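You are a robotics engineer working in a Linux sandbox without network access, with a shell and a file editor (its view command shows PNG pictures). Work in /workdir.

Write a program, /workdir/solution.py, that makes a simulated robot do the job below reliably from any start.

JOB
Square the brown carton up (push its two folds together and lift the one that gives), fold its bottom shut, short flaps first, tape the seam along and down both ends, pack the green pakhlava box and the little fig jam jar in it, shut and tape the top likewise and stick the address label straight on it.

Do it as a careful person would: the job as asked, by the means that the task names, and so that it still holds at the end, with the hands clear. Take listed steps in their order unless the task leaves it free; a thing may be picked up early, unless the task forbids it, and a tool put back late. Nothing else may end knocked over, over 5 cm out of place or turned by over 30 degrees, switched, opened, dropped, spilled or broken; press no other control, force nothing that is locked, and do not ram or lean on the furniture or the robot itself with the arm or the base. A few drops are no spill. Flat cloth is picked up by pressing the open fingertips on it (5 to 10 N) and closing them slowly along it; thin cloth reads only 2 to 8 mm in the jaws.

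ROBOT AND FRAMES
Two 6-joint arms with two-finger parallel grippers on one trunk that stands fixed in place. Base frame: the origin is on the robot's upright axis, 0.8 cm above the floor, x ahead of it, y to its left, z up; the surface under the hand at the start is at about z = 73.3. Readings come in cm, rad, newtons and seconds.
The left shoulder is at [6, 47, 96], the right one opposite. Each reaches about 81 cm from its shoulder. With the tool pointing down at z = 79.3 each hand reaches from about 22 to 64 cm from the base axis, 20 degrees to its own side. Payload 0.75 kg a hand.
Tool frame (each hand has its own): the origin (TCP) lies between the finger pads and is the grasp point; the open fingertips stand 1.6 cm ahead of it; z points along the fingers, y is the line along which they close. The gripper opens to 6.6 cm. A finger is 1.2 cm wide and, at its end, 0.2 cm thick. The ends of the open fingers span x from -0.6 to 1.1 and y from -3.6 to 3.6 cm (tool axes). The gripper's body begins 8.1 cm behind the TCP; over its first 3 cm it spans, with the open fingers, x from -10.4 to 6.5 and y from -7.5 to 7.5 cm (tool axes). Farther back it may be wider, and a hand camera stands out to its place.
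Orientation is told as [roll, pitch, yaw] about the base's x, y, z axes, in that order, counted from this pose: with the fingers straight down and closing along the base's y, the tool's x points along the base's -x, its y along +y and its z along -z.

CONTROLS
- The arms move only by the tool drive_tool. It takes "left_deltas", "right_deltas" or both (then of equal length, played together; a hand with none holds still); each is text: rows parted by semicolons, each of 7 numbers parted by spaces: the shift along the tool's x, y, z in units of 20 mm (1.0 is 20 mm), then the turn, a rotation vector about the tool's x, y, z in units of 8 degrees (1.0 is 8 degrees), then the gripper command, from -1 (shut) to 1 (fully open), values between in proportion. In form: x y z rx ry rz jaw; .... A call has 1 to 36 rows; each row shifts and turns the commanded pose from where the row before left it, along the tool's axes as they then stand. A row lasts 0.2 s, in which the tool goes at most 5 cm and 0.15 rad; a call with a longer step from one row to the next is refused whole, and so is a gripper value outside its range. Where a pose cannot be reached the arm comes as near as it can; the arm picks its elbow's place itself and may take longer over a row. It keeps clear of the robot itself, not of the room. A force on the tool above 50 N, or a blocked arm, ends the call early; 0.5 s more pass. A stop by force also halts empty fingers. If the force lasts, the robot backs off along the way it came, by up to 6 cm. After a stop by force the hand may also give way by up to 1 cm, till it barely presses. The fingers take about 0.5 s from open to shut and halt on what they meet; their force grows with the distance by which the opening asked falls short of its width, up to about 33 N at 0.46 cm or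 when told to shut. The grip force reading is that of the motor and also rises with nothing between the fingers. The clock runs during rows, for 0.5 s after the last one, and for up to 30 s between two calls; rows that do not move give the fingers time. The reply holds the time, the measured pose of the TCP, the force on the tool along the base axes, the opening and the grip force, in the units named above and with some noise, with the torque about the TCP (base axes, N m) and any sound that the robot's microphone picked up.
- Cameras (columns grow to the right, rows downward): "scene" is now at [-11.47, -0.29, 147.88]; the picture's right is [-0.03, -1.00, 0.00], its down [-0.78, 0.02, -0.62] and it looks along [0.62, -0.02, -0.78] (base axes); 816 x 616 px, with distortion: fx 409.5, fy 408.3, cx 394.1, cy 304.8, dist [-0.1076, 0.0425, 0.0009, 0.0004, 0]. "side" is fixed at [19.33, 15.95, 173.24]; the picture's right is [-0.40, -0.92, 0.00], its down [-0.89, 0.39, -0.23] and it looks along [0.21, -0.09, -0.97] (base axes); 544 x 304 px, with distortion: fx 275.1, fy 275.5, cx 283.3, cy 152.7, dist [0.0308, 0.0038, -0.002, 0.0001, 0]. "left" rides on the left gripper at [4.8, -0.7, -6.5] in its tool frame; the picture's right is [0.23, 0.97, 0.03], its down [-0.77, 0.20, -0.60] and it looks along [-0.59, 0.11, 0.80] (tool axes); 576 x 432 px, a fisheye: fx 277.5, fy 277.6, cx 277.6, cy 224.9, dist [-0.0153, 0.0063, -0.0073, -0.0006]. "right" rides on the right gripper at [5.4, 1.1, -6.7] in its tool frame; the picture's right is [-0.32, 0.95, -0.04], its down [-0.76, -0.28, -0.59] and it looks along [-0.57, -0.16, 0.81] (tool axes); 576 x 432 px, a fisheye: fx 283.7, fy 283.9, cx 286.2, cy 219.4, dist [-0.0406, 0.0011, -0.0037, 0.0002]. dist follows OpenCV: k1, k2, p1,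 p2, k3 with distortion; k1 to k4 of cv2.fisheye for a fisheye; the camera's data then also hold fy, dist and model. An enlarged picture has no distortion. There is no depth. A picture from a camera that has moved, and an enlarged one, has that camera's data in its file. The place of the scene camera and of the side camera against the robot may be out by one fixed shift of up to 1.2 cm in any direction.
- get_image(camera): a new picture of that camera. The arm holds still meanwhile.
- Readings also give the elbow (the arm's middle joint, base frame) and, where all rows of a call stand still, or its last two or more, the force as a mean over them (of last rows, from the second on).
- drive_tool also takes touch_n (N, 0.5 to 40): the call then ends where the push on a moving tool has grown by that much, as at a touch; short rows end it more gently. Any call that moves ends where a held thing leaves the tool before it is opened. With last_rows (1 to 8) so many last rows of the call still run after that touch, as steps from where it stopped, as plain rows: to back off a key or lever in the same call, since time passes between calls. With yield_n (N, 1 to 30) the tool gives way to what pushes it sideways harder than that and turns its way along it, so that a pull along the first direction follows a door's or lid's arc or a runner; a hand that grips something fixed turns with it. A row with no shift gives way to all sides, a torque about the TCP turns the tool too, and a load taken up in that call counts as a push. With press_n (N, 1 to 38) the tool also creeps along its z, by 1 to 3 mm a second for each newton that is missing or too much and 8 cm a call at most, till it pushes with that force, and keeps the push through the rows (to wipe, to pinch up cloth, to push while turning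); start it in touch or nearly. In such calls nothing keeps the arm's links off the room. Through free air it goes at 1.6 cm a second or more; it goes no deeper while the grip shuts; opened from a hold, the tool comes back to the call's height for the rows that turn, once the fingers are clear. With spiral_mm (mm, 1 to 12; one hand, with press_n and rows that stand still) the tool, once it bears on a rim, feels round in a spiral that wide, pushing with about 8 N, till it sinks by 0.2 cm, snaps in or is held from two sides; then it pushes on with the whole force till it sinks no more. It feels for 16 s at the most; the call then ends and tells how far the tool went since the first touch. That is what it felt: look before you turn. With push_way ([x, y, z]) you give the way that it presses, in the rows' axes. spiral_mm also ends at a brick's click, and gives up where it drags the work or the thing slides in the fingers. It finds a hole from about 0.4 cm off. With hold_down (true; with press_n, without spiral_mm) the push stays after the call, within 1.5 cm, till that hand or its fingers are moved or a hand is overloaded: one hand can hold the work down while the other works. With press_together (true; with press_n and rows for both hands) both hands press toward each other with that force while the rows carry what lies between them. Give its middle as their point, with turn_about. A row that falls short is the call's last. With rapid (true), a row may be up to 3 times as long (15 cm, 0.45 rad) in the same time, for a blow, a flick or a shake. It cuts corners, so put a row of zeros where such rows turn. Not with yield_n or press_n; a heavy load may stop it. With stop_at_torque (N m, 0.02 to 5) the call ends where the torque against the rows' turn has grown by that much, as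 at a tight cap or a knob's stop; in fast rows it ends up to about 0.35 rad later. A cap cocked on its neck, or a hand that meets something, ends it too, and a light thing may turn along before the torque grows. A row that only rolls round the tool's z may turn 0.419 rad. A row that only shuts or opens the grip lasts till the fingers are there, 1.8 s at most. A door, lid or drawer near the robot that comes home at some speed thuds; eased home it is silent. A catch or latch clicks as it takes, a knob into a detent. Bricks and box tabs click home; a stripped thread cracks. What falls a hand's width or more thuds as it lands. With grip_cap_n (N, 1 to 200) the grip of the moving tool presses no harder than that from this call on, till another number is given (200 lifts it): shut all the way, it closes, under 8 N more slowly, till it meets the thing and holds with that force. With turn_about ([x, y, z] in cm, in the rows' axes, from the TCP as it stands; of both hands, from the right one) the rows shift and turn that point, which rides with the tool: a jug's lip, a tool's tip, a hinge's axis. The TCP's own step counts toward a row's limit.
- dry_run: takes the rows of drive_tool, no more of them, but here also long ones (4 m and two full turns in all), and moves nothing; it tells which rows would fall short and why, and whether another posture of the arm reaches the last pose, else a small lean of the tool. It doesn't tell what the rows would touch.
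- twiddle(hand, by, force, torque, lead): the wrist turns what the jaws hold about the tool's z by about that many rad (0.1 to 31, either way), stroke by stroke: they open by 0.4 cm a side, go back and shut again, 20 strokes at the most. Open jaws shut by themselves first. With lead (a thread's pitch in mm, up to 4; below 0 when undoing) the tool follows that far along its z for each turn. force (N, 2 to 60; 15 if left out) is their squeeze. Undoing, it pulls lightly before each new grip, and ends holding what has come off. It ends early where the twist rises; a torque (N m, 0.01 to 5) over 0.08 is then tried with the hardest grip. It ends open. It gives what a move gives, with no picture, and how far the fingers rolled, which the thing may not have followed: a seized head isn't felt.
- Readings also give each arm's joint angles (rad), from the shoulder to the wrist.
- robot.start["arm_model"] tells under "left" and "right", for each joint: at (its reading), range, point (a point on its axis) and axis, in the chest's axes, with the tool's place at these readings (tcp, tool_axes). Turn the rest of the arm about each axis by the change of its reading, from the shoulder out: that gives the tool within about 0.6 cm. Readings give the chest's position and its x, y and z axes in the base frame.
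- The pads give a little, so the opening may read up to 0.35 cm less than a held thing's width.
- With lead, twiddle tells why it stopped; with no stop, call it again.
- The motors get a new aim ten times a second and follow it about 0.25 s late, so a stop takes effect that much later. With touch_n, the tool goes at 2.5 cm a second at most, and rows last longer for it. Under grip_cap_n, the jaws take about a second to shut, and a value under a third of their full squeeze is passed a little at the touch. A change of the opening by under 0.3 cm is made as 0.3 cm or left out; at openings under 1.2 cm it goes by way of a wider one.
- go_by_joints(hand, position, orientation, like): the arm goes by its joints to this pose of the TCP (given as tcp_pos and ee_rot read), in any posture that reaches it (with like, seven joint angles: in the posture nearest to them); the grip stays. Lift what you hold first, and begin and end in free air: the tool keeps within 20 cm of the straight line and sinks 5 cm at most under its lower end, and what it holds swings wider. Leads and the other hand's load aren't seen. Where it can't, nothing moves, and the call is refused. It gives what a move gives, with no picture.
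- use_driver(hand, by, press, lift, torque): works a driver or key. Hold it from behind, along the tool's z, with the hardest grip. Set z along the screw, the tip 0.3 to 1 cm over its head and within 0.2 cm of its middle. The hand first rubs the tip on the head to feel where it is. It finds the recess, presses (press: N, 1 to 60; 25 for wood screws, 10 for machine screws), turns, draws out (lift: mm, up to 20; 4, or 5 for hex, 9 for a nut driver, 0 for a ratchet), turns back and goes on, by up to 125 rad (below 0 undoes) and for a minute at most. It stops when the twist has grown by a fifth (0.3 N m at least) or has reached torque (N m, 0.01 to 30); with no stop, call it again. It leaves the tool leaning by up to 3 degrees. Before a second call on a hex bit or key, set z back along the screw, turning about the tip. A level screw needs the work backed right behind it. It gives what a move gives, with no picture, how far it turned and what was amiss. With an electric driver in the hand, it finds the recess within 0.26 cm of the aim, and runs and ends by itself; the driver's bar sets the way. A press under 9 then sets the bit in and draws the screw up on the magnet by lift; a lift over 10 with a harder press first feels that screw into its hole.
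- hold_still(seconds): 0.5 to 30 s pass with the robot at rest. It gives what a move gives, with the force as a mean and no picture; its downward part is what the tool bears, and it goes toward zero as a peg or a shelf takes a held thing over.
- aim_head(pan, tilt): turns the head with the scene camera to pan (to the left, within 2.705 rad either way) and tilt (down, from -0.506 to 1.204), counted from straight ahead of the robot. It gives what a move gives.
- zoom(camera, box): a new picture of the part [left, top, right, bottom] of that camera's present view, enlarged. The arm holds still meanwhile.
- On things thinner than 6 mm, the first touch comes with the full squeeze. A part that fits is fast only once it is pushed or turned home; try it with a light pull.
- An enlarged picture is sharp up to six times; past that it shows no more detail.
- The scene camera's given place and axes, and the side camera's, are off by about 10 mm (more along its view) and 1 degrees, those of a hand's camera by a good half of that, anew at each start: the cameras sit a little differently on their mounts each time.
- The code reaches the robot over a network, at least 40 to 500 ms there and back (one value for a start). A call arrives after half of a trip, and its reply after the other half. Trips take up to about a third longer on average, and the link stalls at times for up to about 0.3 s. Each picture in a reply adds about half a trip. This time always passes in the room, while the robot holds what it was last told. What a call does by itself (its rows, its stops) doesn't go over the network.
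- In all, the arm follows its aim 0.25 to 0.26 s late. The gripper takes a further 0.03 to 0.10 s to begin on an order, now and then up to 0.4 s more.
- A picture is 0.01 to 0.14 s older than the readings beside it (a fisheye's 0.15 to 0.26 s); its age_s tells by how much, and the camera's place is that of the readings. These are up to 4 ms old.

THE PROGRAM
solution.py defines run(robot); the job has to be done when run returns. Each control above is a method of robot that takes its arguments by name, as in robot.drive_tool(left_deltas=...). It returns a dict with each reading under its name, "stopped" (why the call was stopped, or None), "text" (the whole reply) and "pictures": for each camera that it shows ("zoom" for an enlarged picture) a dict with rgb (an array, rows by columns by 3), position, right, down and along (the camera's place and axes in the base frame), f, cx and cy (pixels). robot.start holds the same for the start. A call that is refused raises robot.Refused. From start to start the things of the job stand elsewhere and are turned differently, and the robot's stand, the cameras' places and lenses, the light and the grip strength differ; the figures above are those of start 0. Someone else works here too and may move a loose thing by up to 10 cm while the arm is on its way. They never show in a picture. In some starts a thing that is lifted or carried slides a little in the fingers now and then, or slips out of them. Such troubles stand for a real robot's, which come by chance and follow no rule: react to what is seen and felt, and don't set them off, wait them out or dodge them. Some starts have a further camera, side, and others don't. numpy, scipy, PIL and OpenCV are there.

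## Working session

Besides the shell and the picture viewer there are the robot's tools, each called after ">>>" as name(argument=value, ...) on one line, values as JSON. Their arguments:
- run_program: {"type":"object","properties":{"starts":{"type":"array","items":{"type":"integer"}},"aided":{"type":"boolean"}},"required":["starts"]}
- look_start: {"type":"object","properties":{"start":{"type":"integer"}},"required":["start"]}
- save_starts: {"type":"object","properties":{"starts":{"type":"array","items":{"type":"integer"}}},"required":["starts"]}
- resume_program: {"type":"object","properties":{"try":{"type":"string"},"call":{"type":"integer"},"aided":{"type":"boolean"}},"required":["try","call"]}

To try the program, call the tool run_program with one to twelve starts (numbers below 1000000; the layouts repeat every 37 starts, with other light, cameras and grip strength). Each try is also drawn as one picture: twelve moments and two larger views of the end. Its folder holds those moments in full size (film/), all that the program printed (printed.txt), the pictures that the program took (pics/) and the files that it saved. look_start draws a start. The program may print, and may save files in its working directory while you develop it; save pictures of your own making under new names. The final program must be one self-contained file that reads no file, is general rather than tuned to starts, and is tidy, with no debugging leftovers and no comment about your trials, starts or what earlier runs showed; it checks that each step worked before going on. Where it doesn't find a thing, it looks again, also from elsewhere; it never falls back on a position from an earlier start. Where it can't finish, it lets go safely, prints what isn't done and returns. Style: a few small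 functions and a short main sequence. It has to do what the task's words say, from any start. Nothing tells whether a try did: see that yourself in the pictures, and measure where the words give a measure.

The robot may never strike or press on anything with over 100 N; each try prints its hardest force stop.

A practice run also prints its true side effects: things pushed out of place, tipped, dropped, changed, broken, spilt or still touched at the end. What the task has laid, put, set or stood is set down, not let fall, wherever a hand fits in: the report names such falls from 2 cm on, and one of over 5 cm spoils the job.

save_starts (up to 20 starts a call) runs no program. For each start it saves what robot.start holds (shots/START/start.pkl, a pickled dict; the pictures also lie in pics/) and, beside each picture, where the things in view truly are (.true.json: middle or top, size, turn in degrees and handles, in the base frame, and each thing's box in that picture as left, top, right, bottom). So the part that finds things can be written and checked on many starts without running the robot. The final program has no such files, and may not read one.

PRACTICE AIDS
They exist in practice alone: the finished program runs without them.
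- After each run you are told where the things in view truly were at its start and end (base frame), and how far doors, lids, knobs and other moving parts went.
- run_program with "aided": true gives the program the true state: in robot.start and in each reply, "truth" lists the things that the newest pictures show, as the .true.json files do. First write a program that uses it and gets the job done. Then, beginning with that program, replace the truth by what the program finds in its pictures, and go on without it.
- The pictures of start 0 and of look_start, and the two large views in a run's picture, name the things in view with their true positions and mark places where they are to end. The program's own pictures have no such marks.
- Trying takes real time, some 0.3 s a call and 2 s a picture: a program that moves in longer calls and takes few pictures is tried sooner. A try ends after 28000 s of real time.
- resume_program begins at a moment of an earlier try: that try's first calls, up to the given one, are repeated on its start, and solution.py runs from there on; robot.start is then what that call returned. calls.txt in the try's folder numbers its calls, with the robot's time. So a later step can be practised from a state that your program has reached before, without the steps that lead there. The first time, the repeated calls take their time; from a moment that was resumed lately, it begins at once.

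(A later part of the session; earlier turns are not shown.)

>>> run_program(starts=[112,114,116,119,123,124,21,134,95,85], aided=true)

```text
start 112: the program ran to its end; ended at 1073 s after 404 calls; force stops 0; side effects: none; picture: runs/118_start112/film.png
truly, at the start (base frame, cm): brown carton middle [42.8, -10.7, 73.9], turned -57.0 degrees; green pakhlava box middle [35.9, 30.3, 75.5], turned 13.0 degrees; brown carton inside top [39.1, -13.1, 81.6], turned -57.0 degrees; little fig jam jar middle [33.2, 11.1, 76.3], turned -67.0 degrees; address label middle [51.0, 21.1, 81.3], turned -85.0 degrees; brown carton front bottom flap middle [35.4, -15.6, 73.9], turned to 0.0 degrees (shut 90.0, open 0.0); brown carton left bottom flap middle [33.8, -12.4, 74.6], turned to 0.0 degrees (shut 90.0, open 0.0); brown carton left wall middle [40.9, -7.7, 74.6], turned to 2.0 degrees (shut 90.0, open 0.0); brown carton back bottom flap middle [43.6, -28.1, 74.8], turned to 0.0 degrees (shut 90.0, open 0.0); brown carton back wall middle [51.1, -23.2, 74.8], turned to 178.0 degrees (shut 90.0, open 0.0); brown carton left top flap middle [48.0, -3.1, 74.6], turned to 0.0 degrees (shut 90.0, open 0.0); brown carton front top flap middle [50.2, -5.8, 73.9], turned to 0.0 degrees (shut 90.0, open 0.0); brown carton back top flap middle [58.5, -18.3, 74.8], turned to 0.0 degrees (shut 90.0, open 0.0); red tape gun middle [55.4, -45.6, 76.6], turned -25.0 degrees; label feeder middle [53.6, 21.4, 77.5], turned -85.0 degrees; carton leaflet middle [77.5, -9.5, 87.0], turned -88.0 degrees
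truly, at the end (base frame, cm): brown carton middle [48.3, -9.2, 79.0], turned -55.0 degrees; green pakhlava box middle [40.1, -10.7, 76.2], turned -54.0 degrees; brown carton inside top [42.0, -13.6, 74.5], turned -55.0 degrees; little fig jam jar middle [46.2, -19.3, 77.0], turned -79.0 degrees; address label middle [44.2, -12.7, 84.2], turned -144.0 degrees; brown carton right top flap middle [46.3, -19.6, 83.7], turned to 90.0 degrees (shut 90.0, open 0.0); brown carton back top flap middle [38.8, -15.8, 84.0], turned to 90.2 degrees (shut 90.0, open 0.0); brown carton right wall middle [48.4, -22.8, 79.0], turned to 89.9 degrees (shut 90.0, open 0.0); label feeder middle [53.6, 21.4, 77.5], turned -85.0 degrees; brown carton back wall middle [35.7, -18.0, 79.0], turned to 90.1 degrees (shut 90.0, open 0.0); brown carton front top flap middle [45.2, -11.4, 84.0], turned to 90.3 degrees (shut 90.0, open 0.0); red tape gun middle [55.8, -45.7, 76.6], turned -23.0 degrees; brown carton left top flap middle [37.8, -7.6, 83.7], turned to 90.0 degrees (shut 90.0, open 0.0); brown carton back bottom flap middle [38.8, -15.8, 73.9], turned to 90.0 degrees (shut 90.0, open 0.0); brown carton front bottom flap middle [45.2, -11.4, 73.9], turned to 90.0 degrees (shut 90.0, open 0.0); brown carton left wall middle [35.6, -4.5, 79.0], turned to 89.9 degrees (shut 90.0, open 0.0)
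truly, parts that move: brown carton front bottom flap turns from 90 (shut) to 0 (open) degrees: 0 at the start, -1.2 to 90.3 on the way, 90 at the end; brown carton left bottom flap turns from 90 (shut) to 0 (open) degrees: 0 at the start, 0 to 116.1 on the way, 89.7 at the end; brown carton left wall turns from 90 (shut) to 0 (open) degrees: 2 at the start, 2 to 135 on the way, 89.9 at the end; brown carton back bottom flap turns from 90 (shut) to 0 (open) degrees: 0 at the start, -1.4 to 90.3 on the way, 90 at the end; brown carton back wall turns from 90 (shut) to 0 (open) degrees: 178 at the start, 45 to 178 on the way, 90.1 at the end; brown carton left top flap turns from 90 (shut) to 0 (open) degrees: 0 at the start, 0 to 117.7 on the way, 90 at the end; brown carton front top flap turns from 90 (shut) to 0 (open) degrees: 0 at the start, -37.8 to 90.3 on the way, 90.3 at the end; brown carton back top flap turns from 90 (shut) to 0 (open) degrees: 0 at the start, -32.4 to 90.3 on the way, 90.2 at the end

start 114: the program ran to its end; ended at 1184 s after 449 calls; force stops 0; side effects: none; picture: runs/118_start114/film.png
truly, at the start (base frame, cm): brown carton middle [39.1, -11.7, 74.3], turned -72.0 degrees; green pakhlava box middle [34.1, 31.5, 75.9], turned -30.0 degrees; brown carton inside top [34.8, -13.1, 82.0], turned -72.0 degrees; little fig jam jar middle [32.5, 20.8, 76.7], turned -97.0 degrees; address label middle [51.8, 21.5, 81.7], turned -56.0 degrees; brown carton left bottom flap middle [29.9, -10.9, 75.0], turned to 0.0 degrees (shut 90.0, open 0.0); brown carton front bottom flap middle [30.6, -14.4, 74.3], turned to 0.0 degrees (shut 90.0, open 0.0); brown carton left wall middle [38.0, -8.4, 75.0], turned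 to 2.0 degrees (shut 90.0, open 0.0); label feeder middle [54.0, 22.9, 77.9], turned -56.0 degrees; brown carton back bottom flap middle [35.2, -28.7, 75.2], turned to 0.0 degrees (shut 90.0, open 0.0); brown carton left top flap middle [46.1, -5.8, 75.0], turned to 0.0 degrees (shut 90.0, open 0.0); brown carton back wall middle [43.6, -26.0, 75.2], turned to 178.0 degrees (shut 90.0, open 0.0); brown carton front top flap middle [47.5, -9.0, 74.3], turned to 0.0 degrees (shut 90.0, open 0.0); brown carton back top flap middle [52.1, -23.3, 75.2], turned to 0.0 degrees (shut 90.0, open 0.0)
truly, at the end (base frame, cm): brown carton middle [49.8, -8.8, 79.4], turned -59.0 degrees; green pakhlava box middle [41.8, -9.8, 76.6], turned -58.0 degrees; brown carton inside top [43.3, -12.8, 74.9], turned -59.0 degrees; little fig jam jar middle [47.5, -19.1, 77.4], turned -109.0 degrees; address label middle [45.6, -12.9, 84.6], turned -151.0 degrees; brown carton right top flap middle [47.1, -19.1, 84.1], turned to 90.0 degrees (shut 90.0, open 0.0); brown carton back top flap middle [40.0, -14.8, 84.4], turned to 90.2 degrees (shut 90.0, open 0.0); label feeder middle [54.0, 22.9, 77.9], turned -56.0 degrees; brown carton right wall middle [49.1, -22.4, 79.4], turned to 89.8 degrees (shut 90.0, open 0.0); red tape gun middle [51.7, -48.6, 77.1], turned 37.0 degrees; brown carton back wall middle [36.7, -16.8, 79.4], turned to 90.2 degrees (shut 90.0, open 0.0); brown carton front top flap middle [46.5, -10.8, 84.4], turned to 90.3 degrees (shut 90.0, open 0.0); brown carton left top flap middle [39.4, -6.5, 84.1], turned to 90.0 degrees (shut 90.0, open 0.0); brown carton back bottom flap middle [40.0, -14.8, 74.3], turned to 90.0 degrees (shut 90.0, open 0.0); brown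 carton front bottom flap middle [46.5, -10.8, 74.3], turned to 90.0 degrees (shut 90.0, open 0.0); brown carton left wall middle [37.4, -3.3, 79.4], turned to 89.8 degrees (shut 90.0, open 0.0)
truly, parts that move: brown carton left bottom flap turns from 90 (shut) to 0 (open) degrees: 0 at the start, 0 to 118.2 on the way, 89.7 at the end; brown carton front bottom flap turns from 90 (shut) to 0 (open) degrees: 0 at the start, -1.1 to 90.3 on the way, 90 at the end; brown carton left wall turns from 90 (shut) to 0 (open) degrees: 2 at the start, 2 to 135 on the way, 89.8 at the end; brown carton back bottom flap turns from 90 (shut) to 0 (open) degrees: 0 at the start, -0.4 to 90.3 on the way, 90 at the end; brown carton left top flap turns from 90 (shut) to 0 (open) degrees: 0 at the start, 0 to 115.6 on the way, 90 at the end; brown carton back wall turns from 90 (shut) to 0 (open) degrees: 178 at the start, 45 to 178 on the way, 90.2 at the end; brown carton front top flap turns from 90 (shut) to 0 (open) degrees: 0 at the start, -38.8 to 90.3 on the way, 90.3 at the end; brown carton back top flap turns from 90 (shut) to 0 (open) degrees: 0 at the start, -34.9 to 90.3 on the way, 90.2 at the end

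start 116: the program ran to its end; ended at 1061 s after 396 calls; force stops 0; side effects: none; picture: runs/118_start116/film.png
truly, at the start (base frame, cm): brown carton middle [35.6, -4.4, 74.5], turned -66.0 degrees; green pakhlava box middle [35.6, 29.4, 76.1], turned 17.0 degrees; brown carton inside top [31.5, -6.2, 82.2], turned -66.0 degrees; little fig jam jar middle [32.7, 19.1, 76.9], turned -69.0 degrees; address label middle [50.8, 26.9, 81.9], turned -98.0 degrees; brown carton left bottom flap middle [26.4, -4.7, 75.2], turned to 0.0 degrees (shut 90.0, open 0.0); brown carton left wall middle [34.1, -1.2, 75.2], turned to 2.0 degrees (shut 90.0, open 0.0); brown carton front bottom flap middle [27.5, -8.0, 74.5], turned to 0.0 degrees (shut 90.0, open 0.0); brown carton left top flap middle [41.9, 2.3, 75.2], turned to 0.0 degrees (shut 90.0, open 0.0); brown carton front top flap middle [43.7, -0.8, 74.5], turned to 0.0 degrees (shut 90.0, open 0.0); brown carton back bottom flap middle [33.6, -21.7, 75.5], turned to 0.0 degrees (shut 90.0, open 0.0); label feeder middle [53.4, 26.6, 78.1], turned -98.0 degrees; brown carton back wall middle [41.7, -18.1, 75.5], turned to 178.0 degrees (shut 90.0, open 0.0); brown carton back top flap middle [49.8, -14.4, 75.5], turned to 0.0 degrees (shut 90.0, open 0.0)
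truly, at the end (base frame, cm): brown carton middle [45.8, -5.6, 79.6], turned -53.0 degrees; green pakhlava box middle [37.8, -7.5, 76.8], turned -53.0 degrees; brown carton inside top [39.6, -10.2, 75.1], turned -53.0 degrees; little fig jam jar middle [44.2, -15.7, 77.7], turned -78.0 degrees; address label middle [42.2, -9.3, 84.9], turned -142.0 degrees; red tape gun middle [45.9, -46.5, 77.3], turned 86.0 degrees; brown carton right top flap middle [44.0, -16.1, 84.3], turned to 90.0 degrees (shut 90.0, open 0.0); label feeder middle [53.3, 26.6, 78.1], turned -98.0 degrees; brown carton right wall middle [46.3, -19.1, 79.6], turned to 90.1 degrees (shut 90.0, open 0.0); brown carton back top flap middle [36.5, -12.5, 84.7], turned to 90.3 degrees (shut 90.0, open 0.0); brown carton back wall middle [33.4, -14.8, 79.6], turned to 89.9 degrees (shut 90.0, open 0.0); brown carton front top flap middle [42.7, -7.9, 84.7], turned to 90.3 degrees (shut 90.0, open 0.0); brown carton left top flap middle [35.2, -4.3, 84.3], turned to 90.0 degrees (shut 90.0, open 0.0); brown carton back bottom flap middle [36.5, -12.5, 74.5], turned to 90.0 degrees (shut 90.0, open 0.0); brown carton left wall middle [32.9, -1.2, 79.6], turned to 90.1 degrees (shut 90.0, open 0.0); brown carton front bottom flap middle [42.7, -7.9, 74.5], turned to 90.0 degrees (shut 90.0, open 0.0)
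truly, parts that move: brown carton left bottom flap turns from 90 (shut) to 0 (open) degrees: 0 at the start, 0 to 118.3 on the way, 89.7 at the end; brown carton left wall turns from 90 (shut) to 0 (open) degrees: 2 at the start, 2 to 135 on the way, 90.1 at the end; brown carton front bottom flap turns from 90 (shut) to 0 (open) degrees: 0 at the start, 0 to 90.3 on the way, 90 at the end; brown carton left top flap turns from 90 (shut) to 0 (open) degrees: 0 at the start, 0 to 117.9 on the way, 90 at the end; brown carton front top flap turns from 90 (shut) to 0 (open) degrees: 0 at the start, -38.7 to 90.3 on the way, 90.3 at the end; brown carton back bottom flap turns from 90 (shut) to 0 (open) degrees: 0 at the start, 0 to 90.3 on the way, 90 at the end; brown carton back wall turns from 90 (shut) to 0 (open) degrees: 178 at the start, 45 to 178 on the way, 89.9 at the end; brown carton back top flap turns from 90 (shut) to 0 (open) degrees: 0 at the start, -33.9 to 90.3 on the way, 90.3 at the end

start 119: the program ran to its end; ended at 1014 s after 398 calls; force stops 0; side effects: none; picture: runs/118_start119/film.png
truly, at the start (base frame, cm): brown carton middle [39.8, -3.8, 74.9], turned -88.0 degrees; green pakhlava box middle [36.9, 37.9, 76.3], turned 15.0 degrees; brown carton inside top [35.3, -4.0, 82.6], turned -88.0 degrees; little fig jam jar middle [32.2, 27.2, 77.4], turned -66.0 degrees; address label middle [50.0, 28.7, 82.3], turned -108.0 degrees; label feeder middle [52.5, 27.9, 78.5], turned -108.0 degrees; brown carton left bottom flap middle [31.1, -0.6, 75.6], turned to 0.0 degrees (shut 90.0, open 0.0); brown carton front bottom flap middle [30.9, -4.1, 74.9], turned to 0.0 degrees (shut 90.0, open 0.0); brown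 carton left wall middle [39.6, -0.3, 75.6], turned to 2.0 degrees (shut 90.0, open 0.0); brown carton back bottom flap middle [31.4, -19.1, 75.8], turned to 0.0 degrees (shut 90.0, open 0.0); brown carton back wall middle [40.3, -18.8, 75.8], turned to 178.0 degrees (shut 90.0, open 0.0); brown carton left top flap middle [48.1, 0.0, 75.6], turned to 0.0 degrees (shut 90.0, open 0.0); brown carton front top flap middle [48.6, -3.5, 74.9], turned to 0.0 degrees (shut 90.0, open 0.0); brown carton back top flap middle [49.2, -18.4, 75.8], turned to 0.0 degrees (shut 90.0, open 0.0)
truly, at the end (base frame, cm): brown carton middle [46.3, -4.7, 80.0], turned -53.0 degrees; green pakhlava box middle [38.5, -6.9, 77.0], turned -52.0 degrees; brown carton inside top [40.2, -9.4, 75.5], turned -53.0 degrees; little fig jam jar middle [44.5, -14.8, 78.1], turned 17.0 degrees; address label middle [42.8, -8.2, 85.3], turned -142.0 degrees; red tape gun middle [43.4, -40.3, 77.6], turned 53.0 degrees; label feeder middle [52.5, 27.9, 78.5], turned -108.0 degrees; brown carton right top flap middle [44.7, -15.2, 84.7], turned to 90.0 degrees (shut 90.0, open 0.0); brown carton right wall middle [47.0, -18.3, 80.0], turned to 90.0 degrees (shut 90.0, open 0.0); brown carton back top flap middle [37.1, -11.7, 85.0], turned to 90.2 degrees (shut 90.0, open 0.0); brown carton back wall middle [34.1, -14.0, 80.0], turned to 90.0 degrees (shut 90.0, open 0.0); brown carton front top flap middle [43.2, -7.0, 85.0], turned to 90.3 degrees (shut 90.0, open 0.0); brown carton left top flap middle [35.7, -3.5, 84.7], turned to 90.0 degrees (shut 90.0, open 0.0); brown carton left wall middle [33.4, -0.5, 80.0], turned to 90.0 degrees (shut 90.0, open 0.0); brown carton back bottom flap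 middle [37.1, -11.7, 74.9], turned to 90.0 degrees (shut 90.0, open 0.0)
truly, parts that move: brown carton left bottom flap turns from 90 (shut) to 0 (open) degrees: 0 at the start, 0 to 114 on the way, 89.7 at the end; brown carton front bottom flap turns from 90 (shut) to 0 (open) degrees: 0 at the start, -1.3 to 90.3 on the way, 90 at the end; brown carton left wall turns from 90 (shut) to 0 (open) degrees: 2 at the start, 2 to 135 on the way, 90 at the end; brown carton back bottom flap turns from 90 (shut) to 0 (open) degrees: 0 at the start, -1.5 to 90.3 on the way, 90 at the end; brown carton back wall turns from 90 (shut) to 0 (open) degrees: 178 at the start, 45 to 178 on the way, 90 at the end; brown carton left top flap turns from 90 (shut) to 0 (open) degrees: 0 at the start, 0 to 116.2 on the way, 90 at the end; brown carton front top flap turns from 90 (shut) to 0 (open) degrees: 0 at the start, -37.8 to 90.3 on the way, 90.3 at the end; brown carton back top flap turns from 90 (shut) to 0 (open) degrees: 0 at the start, -39.9 to 90.3 on the way, 90.2 at the end

start 123: the program ran to its end; ended at 1062 s after 398 calls; force stops 0; side effects: none; picture: runs/118_start123/film.png
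truly, at the start (base frame, cm): brown carton middle [42.4, 1.2, 74.7], turned -101.0 degrees; green pakhlava box middle [36.1, 36.3, 76.1], turned 7.0 degrees; brown carton inside top [38.0, 2.1, 82.3], turned -101.0 degrees; little fig jam jar middle [35.5, 25.6, 77.1], turned -91.0 degrees; address label middle [51.5, 33.2, 82.0], turned -89.0 degrees; brown carton back bottom flap middle [30.8, -11.8, 75.6], turned to 0.0 degrees (shut 90.0, open 0.0); brown carton front bottom flap middle [33.7, 2.9, 74.7], turned to 0.0 degrees (shut 90.0, open 0.0); brown carton back wall middle [39.5, -13.5, 75.6], turned to 178.0 degrees (shut 90.0, open 0.0); brown carton left bottom flap middle [34.7, 6.3, 75.3], turned to 0.0 degrees (shut 90.0, open 0.0); brown carton left wall middle [43.1, 4.7, 75.3], turned to 2.0 degrees (shut 90.0, open 0.0); brown carton back top flap middle [48.2, -15.2, 75.6], turned to 0.0 degrees (shut 90.0, open 0.0); brown carton front top flap middle [51.1, -0.5, 74.7], turned to 0.0 degrees (shut 90.0, open 0.0); brown carton left top flap middle [51.4, 3.0, 75.3], turned to 0.0 degrees (shut 90.0, open 0.0); label feeder middle [54.1, 33.2, 78.2], turned -89.0 degrees; red tape gun middle [46.2, -35.3, 77.4], turned -7.0 degrees; carton leaflet middle [75.9, 0.4, 87.7], turned -89.0 degrees
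truly, at the end (base frame, cm): brown carton middle [46.5, -8.0, 79.7], turned -53.0 degrees; green pakhlava box middle [38.4, -9.8, 76.8], turned -54.0 degrees; little fig jam jar middle [44.8, -18.2, 77.8], turned -115.0 degrees; address label middle [42.8, -11.3, 85.0], turned -143.0 degrees; brown carton right top flap middle [44.8, -18.5, 84.4], turned to 90.0 degrees (shut 90.0, open 0.0); red tape gun middle [46.2, -35.3, 77.4], turned -6.0 degrees; label feeder middle [54.1, 33.2, 78.2], turned -89.0 degrees; brown carton right wall middle [47.0, -21.6, 79.7], turned to 89.7 degrees (shut 90.0, open 0.0); brown carton back top flap middle [37.3, -14.9, 84.8], turned to 90.2 degrees (shut 90.0, open 0.0); brown carton back wall middle [34.2, -17.2, 79.7], turned to 90.3 degrees (shut 90.0, open 0.0); brown carton front top flap middle [43.5, -10.2, 84.8], turned to 90.3 degrees (shut 90.0, open 0.0); brown carton left top flap middle [36.0, -6.6, 84.4], turned to 90.0 degrees (shut 90.0, open 0.0); brown carton back bottom flap middle [37.3, -14.9, 74.7], turned to 90.0 degrees (shut 90.0, open 0.0); brown carton front bottom flap middle [43.5, -10.2, 74.7], turned to 90.0 degrees (shut 90.0, open 0.0)
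truly, parts that move: brown carton back bottom flap turns from 90 (shut) to 0 (open) degrees: 0 at the start, -1.5 to 90.3 on the way, 90 at the end; brown carton front bottom flap turns from 90 (shut) to 0 (open) degrees: 0 at the start, -1.6 to 90.3 on the way, 90 at the end; brown carton back wall turns from 90 (shut) to 0 (open) degrees: 178 at the start, 45 to 178 on the way, 90.3 at the end; brown carton left bottom flap turns from 90 (shut) to 0 (open) degrees: 0 at the start, 0 to 114.5 on the way, 89.7 at the end; brown carton left wall turns from 90 (shut) to 0 (open) degrees: 2 at the start, 2 to 135 on the way, 89.7 at the end; brown carton back top flap turns from 90 (shut) to 0 (open) degrees: 0 at the start, -34.4 to 90.3 on the way, 90.2 at the end; brown carton front top flap turns from 90 (shut) to 0 (open) degrees: 0 at the start, -40.4 to 90.3 on the way, 90.3 at the end; brown carton left top flap turns from 90 (shut) to 0 (open) degrees: 0 at the start, 0 to 117.4 on the way, 90 at the end

start 124: the program ran to its end; ended at 1546 s after 625 calls; force stops 1, the hardest at 50 N; side effects: none; picture: runs/118_start124/film.png
truly, at the start (base frame, cm): brown carton middle [47.1, -12.5, 74.9], turned -80.0 degrees; green pakhlava box middle [45.2, 28.7, 76.5], turned -8.0 degrees; brown carton inside top [42.7, -13.3, 82.6], turned -80.0 degrees; little fig jam jar middle [46.3, 12.4, 77.3], turned -119.0 degrees; address label middle [58.4, 23.8, 82.2], turned -89.0 degrees; brown carton left bottom flap middle [38.1, -10.6, 75.6], turned to 0.0 degrees (shut 90.0, open 0.0); brown carton front bottom flap middle [38.4, -14.1, 74.9], turned to 0.0 degrees (shut 90.0, open 0.0); brown carton left wall middle [46.5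, -9.1, 75.6], turned to 2.0 degrees (shut 90.0, open 0.0); brown carton back bottom flap middle [41.0, -28.9, 75.8], turned to 0.0 degrees (shut 90.0, open 0.0); brown carton left top flap middle [54.9, -7.6, 75.6], turned to 0.0 degrees (shut 90.0, open 0.0); brown carton front top flap middle [55.9, -11.0, 74.9], turned to 0.0 degrees (shut 90.0, open 0.0); brown carton back wall middle [49.8, -27.3, 75.8], turned to 178.0 degrees (shut 90.0, open 0.0); brown carton back top flap middle [58.5, -25.7, 75.8], turned to 0.0 degrees (shut 90.0, open 0.0); label feeder middle [61.0, 23.8, 78.5], turned -89.0 degrees
truly, at the end (base frame, cm): brown carton middle [49.3, -8.9, 80.0], turned -57.0 degrees; green pakhlava box middle [41.3, -9.9, 77.2], turned -57.0 degrees; brown carton inside top [42.9, -13.0, 75.5], turned -57.0 degrees; little fig jam jar middle [47.4, -19.4, 78.0], turned -88.0 degrees; address label middle [45.1, -12.4, 85.2], turned -147.0 degrees; brown carton right top flap middle [46.8, -19.2, 84.6], turned to 90.0 degrees (shut 90.0, open 0.0); brown carton back top flap middle [39.6, -15.0, 85.0], turned to 90.2 degrees (shut 90.0, open 0.0); brown carton right wall middle [48.9, -22.4, 80.0], turned to 90.2 degrees (shut 90.0, open 0.0); brown carton back wall middle [36.4, -17.1, 80.0], turned to 89.8 degrees (shut 90.0, open 0.0); brown carton front top flap middle [46.1, -10.9, 85.0], turned to 90.3 degrees (shut 90.0, open 0.0); label feeder middle [61.0, 23.8, 78.5], turned -89.0 degrees; red tape gun middle [55.8, -51.9, 77.6], turned -15.0 degrees; brown carton left top flap middle [38.9, -6.8, 84.6], turned to 90.0 degrees (shut 90.0, open 0.0); brown carton back bottom flap middle [39.6, -15.0, 74.9], turned to 90.0 degrees (shut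 90.0, open 0.0); brown carton front bottom flap middle [46.1, -10.9, 74.9], turned to 90.0 degrees (shut 90.0, open 0.0); brown carton left wall middle [36.8, -3.6, 80.0], turned to 90.2 degrees (shut 90.0, open 0.0)
truly, parts that move: brown carton left bottom flap turns from 90 (shut) to 0 (open) degrees: 0 at the start, 0 to 117 on the way, 89.7 at the end; brown carton front bottom flap turns from 90 (shut) to 0 (open) degrees: 0 at the start, -32.2 to 90.3 on the way, 90 at the end; brown carton left wall turns from 90 (shut) to 0 (open) degrees: 2 at the start, 2 to 135 on the way, 90.2 at the end; brown carton back bottom flap turns from 90 (shut) to 0 (open) degrees: 0 at the start, -31.5 to 90.3 on the way, 90 at the end; brown carton left top flap turns from 90 (shut) to 0 (open) degrees: 0 at the start, -6 to 117.5 on the way, 90 at the end; brown carton front top flap turns from 90 (shut) to 0 (open) degrees: 0 at the start, -43.7 to 90.3 on the way, 90.3 at the end; brown carton back wall turns from 90 (shut) to 0 (open) degrees: 178 at the start, 45 to 178 on the way, 89.8 at the end; brown carton back top flap turns from 90 (shut) to 0 (open) degrees: 0 at the start, -32.8 to 90.3 on the way, 90.2 at the end

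start 21: the program ran to its end; ended at 1277 s after 499 calls; force stops 0; side effects: none; picture: runs/118_start21/film.png
truly, at the start (base frame, cm): brown carton middle [47.4, -15.6, 74.0], turned -106.0 degrees; green pakhlava box middle [37.4, 21.2, 75.6], turned -1.0 degrees; brown carton inside top [43.1, -14.4, 81.7], turned -106.0 degrees; little fig jam jar middle [35.3, 10.2, 76.4], turned -99.0 degrees; address label middle [56.9, 21.5, 81.4], turned -91.0 degrees; brown carton back bottom flap middle [34.7, -27.6, 75.0], turned to 0.0 degrees (shut 90.0, open 0.0); brown carton front bottom flap middle [38.8, -13.1, 74.0], turned to 0.0 degrees (shut 90.0, open 0.0); brown carton left bottom flap middle [40.2, -9.9, 74.7], turned to 0.0 degrees (shut 90.0, open 0.0); brown carton back wall middle [43.3, -30.0, 75.0], turned to 178.0 degrees (shut 90.0, open 0.0); brown carton left wall middle [48.4, -12.2, 74.7], turned to 2.0 degrees (shut 90.0, open 0.0); label feeder middle [59.5, 21.4, 77.6], turned -91.0 degrees; brown carton back top flap middle [51.8, -32.4, 75.0], turned to 0.0 degrees (shut 90.0, open 0.0); brown carton front top flap middle [55.9, -18.0, 74.0], turned to 0.0 degrees (shut 90.0, open 0.0); brown carton left top flap middle [56.5, -14.5, 74.7], turned to 0.0 degrees (shut 90.0, open 0.0)
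truly, at the end (base frame, cm): brown carton middle [49.9, -9.5, 79.1], turned -59.0 degrees; green pakhlava box middle [41.7, -9.8, 76.3], turned -59.0 degrees; brown carton inside top [43.3, -13.4, 74.6], turned -59.0 degrees; little fig jam jar middle [47.3, -19.3, 77.2], turned -100.0 degrees; address label middle [46.0, -12.7, 84.4], turned -149.0 degrees; brown carton right top flap middle [47.1, -19.7, 83.8], turned to 90.0 degrees (shut 90.0, open 0.0); brown carton back top flap middle [40.0, -15.4, 84.2], turned to 90.2 degrees (shut 90.0, open 0.0); brown carton right wall middle [49.1, -23.0, 79.1], turned to 90.0 degrees (shut 90.0, open 0.0); brown carton back wall middle [36.7, -17.3, 79.1], turned to 90.0 degrees (shut 90.0, open 0.0); brown carton front top flap middle [46.6, -11.4, 84.2], turned to 90.3 degrees (shut 90.0, open 0.0); label feeder middle [59.5, 21.4, 77.6], turned -91.0 degrees; red tape gun middle [53.7, -54.9, 76.8], turned 0.0 degrees; brown carton left top flap middle [39.5, -7.1, 83.8], turned to 90.0 degrees (shut 90.0, open 0.0); brown carton back bottom flap middle [40.0, -15.4, 74.0], turned to 90.0 degrees (shut 90.0, open 0.0); brown carton front bottom flap middle [46.6, -11.4, 74.0], turned to 90.0 degrees (shut 90.0, open 0.0); brown carton left wall middle [37.6, -3.8, 79.1], turned to 90.0 degrees (shut 90.0, open 0.0)
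truly, parts that move: brown carton back bottom flap turns from 90 (shut) to 0 (open) degrees: 0 at the start, -8.9 to 90.3 on the way, 90 at the end; brown carton front bottom flap turns from 90 (shut) to 0 (open) degrees: 0 at the start, -8 to 90.3 on the way, 90 at the end; brown carton left bottom flap turns from 90 (shut) to 0 (open) degrees: 0 at the start, 0 to 120.6 on the way, 89.7 at the end; brown carton back wall turns from 90 (shut) to 0 (open) degrees: 178 at the start, 45 to 178 on the way, 90 at the end; brown carton left wall turns from 90 (shut) to 0 (open) degrees: 2 at the start, 2 to 135 on the way, 90 at the end; brown carton back top flap turns from 90 (shut) to 0 (open) degrees: 0 at the start, -33.4 to 90.3 on the way, 90.2 at the end; brown carton front top flap turns from 90 (shut) to 0 (open) degrees: 0 at the start, -42.8 to 90.3 on the way, 90.3 at the end; brown carton left top flap turns from 90 (shut) to 0 (open) degrees: 0 at the start, 0 to 115.4 on the way, 90 at the end

start 134: the program ran to its end; ended at 692 s after 257 calls; force stops 0; side effects: none; picture: runs/118_start134/film.png
truly, at the start (base frame, cm): brown carton middle [38.2, -12.2, 74.4], turned -86.0 degrees; green pakhlava box middle [39.5, 27.7, 76.0], turned 5.0 degrees; brown carton inside top [33.8, -12.5, 82.1], turned -86.0 degrees; little fig jam jar middle [42.4, 11.6, 76.7], turned -65.0 degrees; address label middle [59.6, 16.9, 81.8], turned -68.0 degrees; brown carton left bottom flap middle [29.5, -9.3, 75.1], turned to 0.0 degrees (shut 90.0, open 0.0); brown carton front bottom flap middle [29.4, -12.8, 74.4], turned to 0.0 degrees (shut 90.0, open 0.0); brown carton left wall middle [38.0, -8.7, 75.1], turned to 2.0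 degrees (shut 90.0, open 0.0); brown carton back bottom flap middle [30.5, -27.8, 75.4], turned to 0.0 degrees (shut 90.0, open 0.0); brown carton left top flap middle [46.4, -8.0, 75.1], turned to 0.0 degrees (shut 90.0, open 0.0); brown carton front top flap middle [47.1, -11.5, 74.4], turned to 0.0 degrees (shut 90.0, open 0.0); brown carton back wall middle [39.3, -27.1, 75.4], turned to 178.0 degrees (shut 90.0, open 0.0); label feeder middle [62.0, 17.8, 78.0], turned -68.0 degrees; brown carton back top flap middle [48.2, -26.4, 75.4], turned to 0.0 degrees (shut 90.0, open 0.0)
truly, at the end (base frame, cm): brown carton middle [34.5, -17.9, 86.9], turned -57.0 degrees; green pakhlava box middle [39.5, 27.7, 76.0], turned 5.0 degrees; brown carton inside top [40.9, -13.7, 91.4], turned -57.0 degrees; little fig jam jar middle [42.4, 11.6, 76.7], turned -65.0 degrees; address label middle [59.6, 16.9, 81.8], turned -68.0 degrees; brown carton right bottom flap middle [44.9, -19.9, 91.6], turned to 90.0 degrees (shut 90.0, open 0.0); brown carton right wall middle [47.0, -23.0, 86.9], turned to 90.2 degrees (shut 90.0, open 0.0); brown carton front bottom flap middle [37.7, -15.8, 92.0], turned to 90.3 degrees (shut 90.0, open 0.0); brown carton back bottom flap middle [44.1, -11.5, 92.0], turned to 90.3 degrees (shut 90.0, open 0.0); brown carton right top flap middle [47.0, -23.0, 78.4], turned to 0.7 degrees (shut 90.0, open 0.0); brown carton left bottom flap middle [36.9, -7.5, 91.6], turned to 90.0 degrees (shut 90.0, open 0.0); brown carton back wall middle [47.3, -9.5, 86.9], turned to 89.8 degrees (shut 90.0, open 0.0); brown carton front top flap middle [34.5, -17.9, 78.0], turned to 0.7 degrees (shut 90.0, open 0.0); label feeder middle [62.0, 17.8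, 78.0], turned -68.0 degrees; brown carton left wall middle [34.8, -4.3, 86.9], turned to 90.2 degrees (shut 90.0, open 0.0); brown carton back top flap middle [47.4, -9.4, 78.0], turned to -0.6 degrees (shut 90.0, open 0.0)
truly, parts that move: brown carton left bottom flap turns from 90 (shut) to 0 (open) degrees: 0 at the start, 0 to 114.1 on the way, 90 at the end; brown carton front bottom flap turns from 90 (shut) to 0 (open) degrees: 0 at the start, -0.9 to 90.3 on the way, 90.3 at the end; brown carton left wall turns from 90 (shut) to 0 (open) degrees: 2 at the start, 2 to 135 on the way, 90.2 at the end; brown carton back bottom flap turns from 90 (shut) to 0 (open) degrees: 0 at the start, 0 to 90.3 on the way, 90.3 at the end; brown carton left top flap turns from 90 (shut) to 0 (open) degrees: 0 at the start, 0 to 0 on the way, -0 at the end; brown carton front top flap turns from 90 (shut) to 0 (open) degrees: 0 at the start, -0.6 to 2.4 on the way, 0.7 at the end; brown carton back wall turns from 90 (shut) to 0 (open) degrees: 178 at the start, 45 to 178 on the way, 89.8 at the end; brown carton back top flap turns from 90 (shut) to 0 (open) degrees: 0 at the start, -0.9 to 0.6 on the way, -0.6 at the end

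start 95: the program ran to its end; ended at 1130 s after 420 calls; force stops 0; side effects: none; picture: runs/118_start95/film.png
truly, at the start (base frame, cm): green pakhlava box middle [37.4, 21.2, 75.6], turned -1.0 degrees; brown carton inside top [43.1, -14.4, 81.7], turned -106.0 degrees; little fig jam jar middle [35.3, 10.2, 76.4], turned -99.0 degrees; address label middle [56.9, 21.5, 81.4], turned -91.0 degrees; brown carton left bottom flap middle [40.2, -9.9, 74.7], turned to 0.0 degrees (shut 90.0, open 0.0); brown carton front bottom flap middle [38.8, -13.1, 74.0], turned to 0.0 degrees (shut 90.0, open 0.0); brown carton back bottom flap middle [34.7, -27.6, 75.0], turned to 0.0 degrees (shut 90.0, open 0.0); brown carton left wall middle [48.4, -12.2, 74.7], turned to 2.0 degrees (shut 90.0, open 0.0); label feeder middle [59.5, 21.4, 77.6], turned -91.0 degrees; brown carton back wall middle [43.3, -30.0, 75.0], turned to 178.0 degrees (shut 90.0, open 0.0); brown carton left top flap middle [56.5, -14.5, 74.7], turned to 0.0 degrees (shut 90.0, open 0.0); brown carton front top flap middle [55.9, -18.0, 74.0], turned to 0.0 degrees (shut 90.0, open 0.0); brown carton back top flap middle [51.8, -32.4, 75.0], turned to 0.0 degrees (shut 90.0, open 0.0)
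truly, at the end (base frame, cm): brown carton middle [49.1, -9.8, 79.1], turned -59.0 degrees; green pakhlava box middle [40.8, -10.2, 76.4], turned -59.0 degrees; brown carton inside top [42.5, -13.7, 74.7], turned -59.0 degrees; little fig jam jar middle [46.1, -19.1, 77.2], turned -116.0 degrees; address label middle [45.0, -13.2, 84.4], turned -148.0 degrees; brown carton right top flap middle [46.3, -20.0, 83.8], turned to 90.0 degrees (shut 90.0, open 0.0); brown carton back top flap middle [39.2, -15.7, 84.2], turned to 90.2 degrees (shut 90.0, open 0.0); brown carton right wall middle [48.2, -23.3, 79.1], turned to 89.9 degrees (shut 90.0, open 0.0); brown carton back wall middle [35.9, -17.7, 79.1], turned to 90.1 degrees (shut 90.0, open 0.0); brown carton front top flap middle [45.8, -11.7, 84.2], turned to 90.3 degrees (shut 90.0, open 0.0); label feeder middle [59.5, 21.4, 77.6], turned -91.0 degrees; red tape gun middle [53.9, -54.8, 76.8], turned 0.0 degrees; brown carton left top flap middle [38.7, -7.4, 83.8], turned to 90.0 degrees (shut 90.0, open 0.0); brown carton back bottom flap middle [39.2, -15.7, 74.0], turned to 90.0 degrees (shut 90.0, open 0.0); brown carton front bottom flap middle [45.8, -11.7, 74.0], turned to 90.0 degrees (shut 90.0, open 0.0); brown carton left wall middle [36.7, -4.1, 79.1], turned to 89.9 degrees (shut 90.0, open 0.0)
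truly, parts that move: brown carton left bottom flap turns from 90 (shut) to 0 (open) degrees: 0 at the start, 0 to 117.8 on the way, 89.7 at the end; brown carton front bottom flap turns from 90 (shut) to 0 (open) degrees: 0 at the start, -5.8 to 90.3 on the way, 90 at the end; brown carton back bottom flap turns from 90 (shut) to 0 (open) degrees: 0 at the start, -5.3 to 90.3 on the way, 90 at the end; brown carton left wall turns from 90 (shut) to 0 (open) degrees: 2 at the start, 2 to 135 on the way, 89.9 at the end; brown carton back wall turns from 90 (shut) to 0 (open) degrees: 178 at the start, 45 to 178 on the way, 90.1 at the end; brown carton left top flap turns from 90 (shut) to 0 (open) degrees: 0 at the start, 0 to 116.3 on the way, 90 at the end; brown carton front top flap turns from 90 (shut) to 0 (open) degrees: 0 at the start, -43.7 to 90.3 on the way, 90.3 at the end; brown carton back top flap turns from 90 (shut) to 0 (open) degrees: 0 at the start, -36.5 to 90.3 on the way, 90.2 at the end

start 85: the program ran to its end; ended at 1156 s after 417 calls; force stops 0; side effects: none; picture: runs/118_start85/film.png
truly, at the start (base frame, cm): brown carton middle [46.3, -9.0, 73.3], turned -101.0 degrees; green pakhlava box middle [44.0, 29.9, 74.7], turned -10.0 degrees; brown carton inside top [41.9, -8.1, 81.0], turned -101.0 degrees; little fig jam jar middle [44.6, 20.8, 75.6], turned -114.0 degrees; address label middle [59.9, 21.0, 80.6], turned -87.0 degrees; brown carton front bottom flap middle [37.6, -7.2, 73.3], turned to 0.0 degrees (shut 90.0, open 0.0); brown carton left bottom flap middle [38.7, -3.9, 73.9], turned to 0.0 degrees (shut 90.0, open 0.0); brown carton left wall middle [47.0, -5.5, 73.9], turned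 to 2.0 degrees (shut 90.0, open 0.0); brown carton back bottom flap middle [34.6, -21.9, 74.2], turned to 0.0 degrees (shut 90.0, open 0.0); brown carton back wall middle [43.3, -23.7, 74.2], turned to 178.0 degrees (shut 90.0, open 0.0); brown carton front top flap middle [55.0, -10.7, 73.3], turned to 0.0 degrees (shut 90.0, open 0.0); brown carton left top flap middle [55.3, -7.2, 73.9], turned to 0.0 degrees (shut 90.0, open 0.0); brown carton back top flap middle [52.0, -25.4, 74.2], turned to 0.0 degrees (shut 90.0, open 0.0); label feeder middle [62.5, 21.1, 76.9], turned -87.0 degrees; red tape gun middle [50.8, -43.7, 76.0], turned -40.0 degrees
truly, at the end (base frame, cm): brown carton middle [49.5, -8.3, 78.4], turned -55.0 degrees; green pakhlava box middle [41.3, -9.5, 75.4], turned -54.0 degrees; brown carton inside top [43.2, -12.8, 73.9], turned -55.0 degrees; little fig jam jar middle [47.2, -18.3, 76.4], turned -125.0 degrees; address label middle [45.3, -11.8, 83.6], turned -144.0 degrees; brown carton right top flap middle [47.4, -18.7, 83.0], turned to 90.0 degrees (shut 90.0, open 0.0); brown carton back top flap middle [39.9, -14.9, 83.4], turned to 90.2 degrees (shut 90.0, open 0.0); red tape gun middle [50.9, -43.9, 76.0], turned -39.0 degrees; brown carton right wall middle [49.6, -21.8, 78.4], turned to 90.6 degrees (shut 90.0, open 0.0); brown carton back wall middle [36.8, -17.1, 78.4], turned to 89.4 degrees (shut 90.0, open 0.0); brown carton front top flap middle [46.3, -10.5, 83.4], turned to 90.3 degrees (shut 90.0, open 0.0); label feeder middle [62.5, 21.1, 76.9], turned -87.0 degrees; brown carton left top flap middle [38.8, -6.7, 83.0], turned to 90.0 degrees (shut 90.0, open 0.0); brown carton back bottom flap middle [39.9,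 -14.9, 73.3], turned to 90.0 degrees (shut 90.0, open 0.0); brown carton front bottom flap middle [46.3, -10.5, 73.3], turned to 90.0 degrees (shut 90.0, open 0.0); brown carton left wall middle [36.7, -3.6, 78.4], turned to 90.6 degrees (shut 90.0, open 0.0)
truly, parts that move: brown carton front bottom flap turns from 90 (shut) to 0 (open) degrees: 0 at the start, 0 to 90.3 on the way, 90 at the end; brown carton left bottom flap turns from 90 (shut) to 0 (open) degrees: 0 at the start, 0 to 116.2 on the way, 89.7 at the end; brown carton left wall turns from 90 (shut) to 0 (open) degrees: 2 at the start, 2 to 135 on the way, 90.6 at the end; brown carton back bottom flap turns from 90 (shut) to 0 (open) degrees: 0 at the start, -1.1 to 90.3 on the way, 90 at the end; brown carton back wall turns from 90 (shut) to 0 (open) degrees: 178 at the start, 45 to 178 on the way, 89.4 at the end; brown carton front top flap turns from 90 (shut) to 0 (open) degrees: 0 at the start, -37.2 to 90.3 on the way, 90.3 at the end; brown carton left top flap turns from 90 (shut) to 0 (open) degrees: 0 at the start, 0 to 118 on the way, 90 at the end; brown carton back top flap turns from 90 (shut) to 0 (open) degrees: 0 at the start, -33.2 to 90.3 on the way, 90.2 at the end
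```

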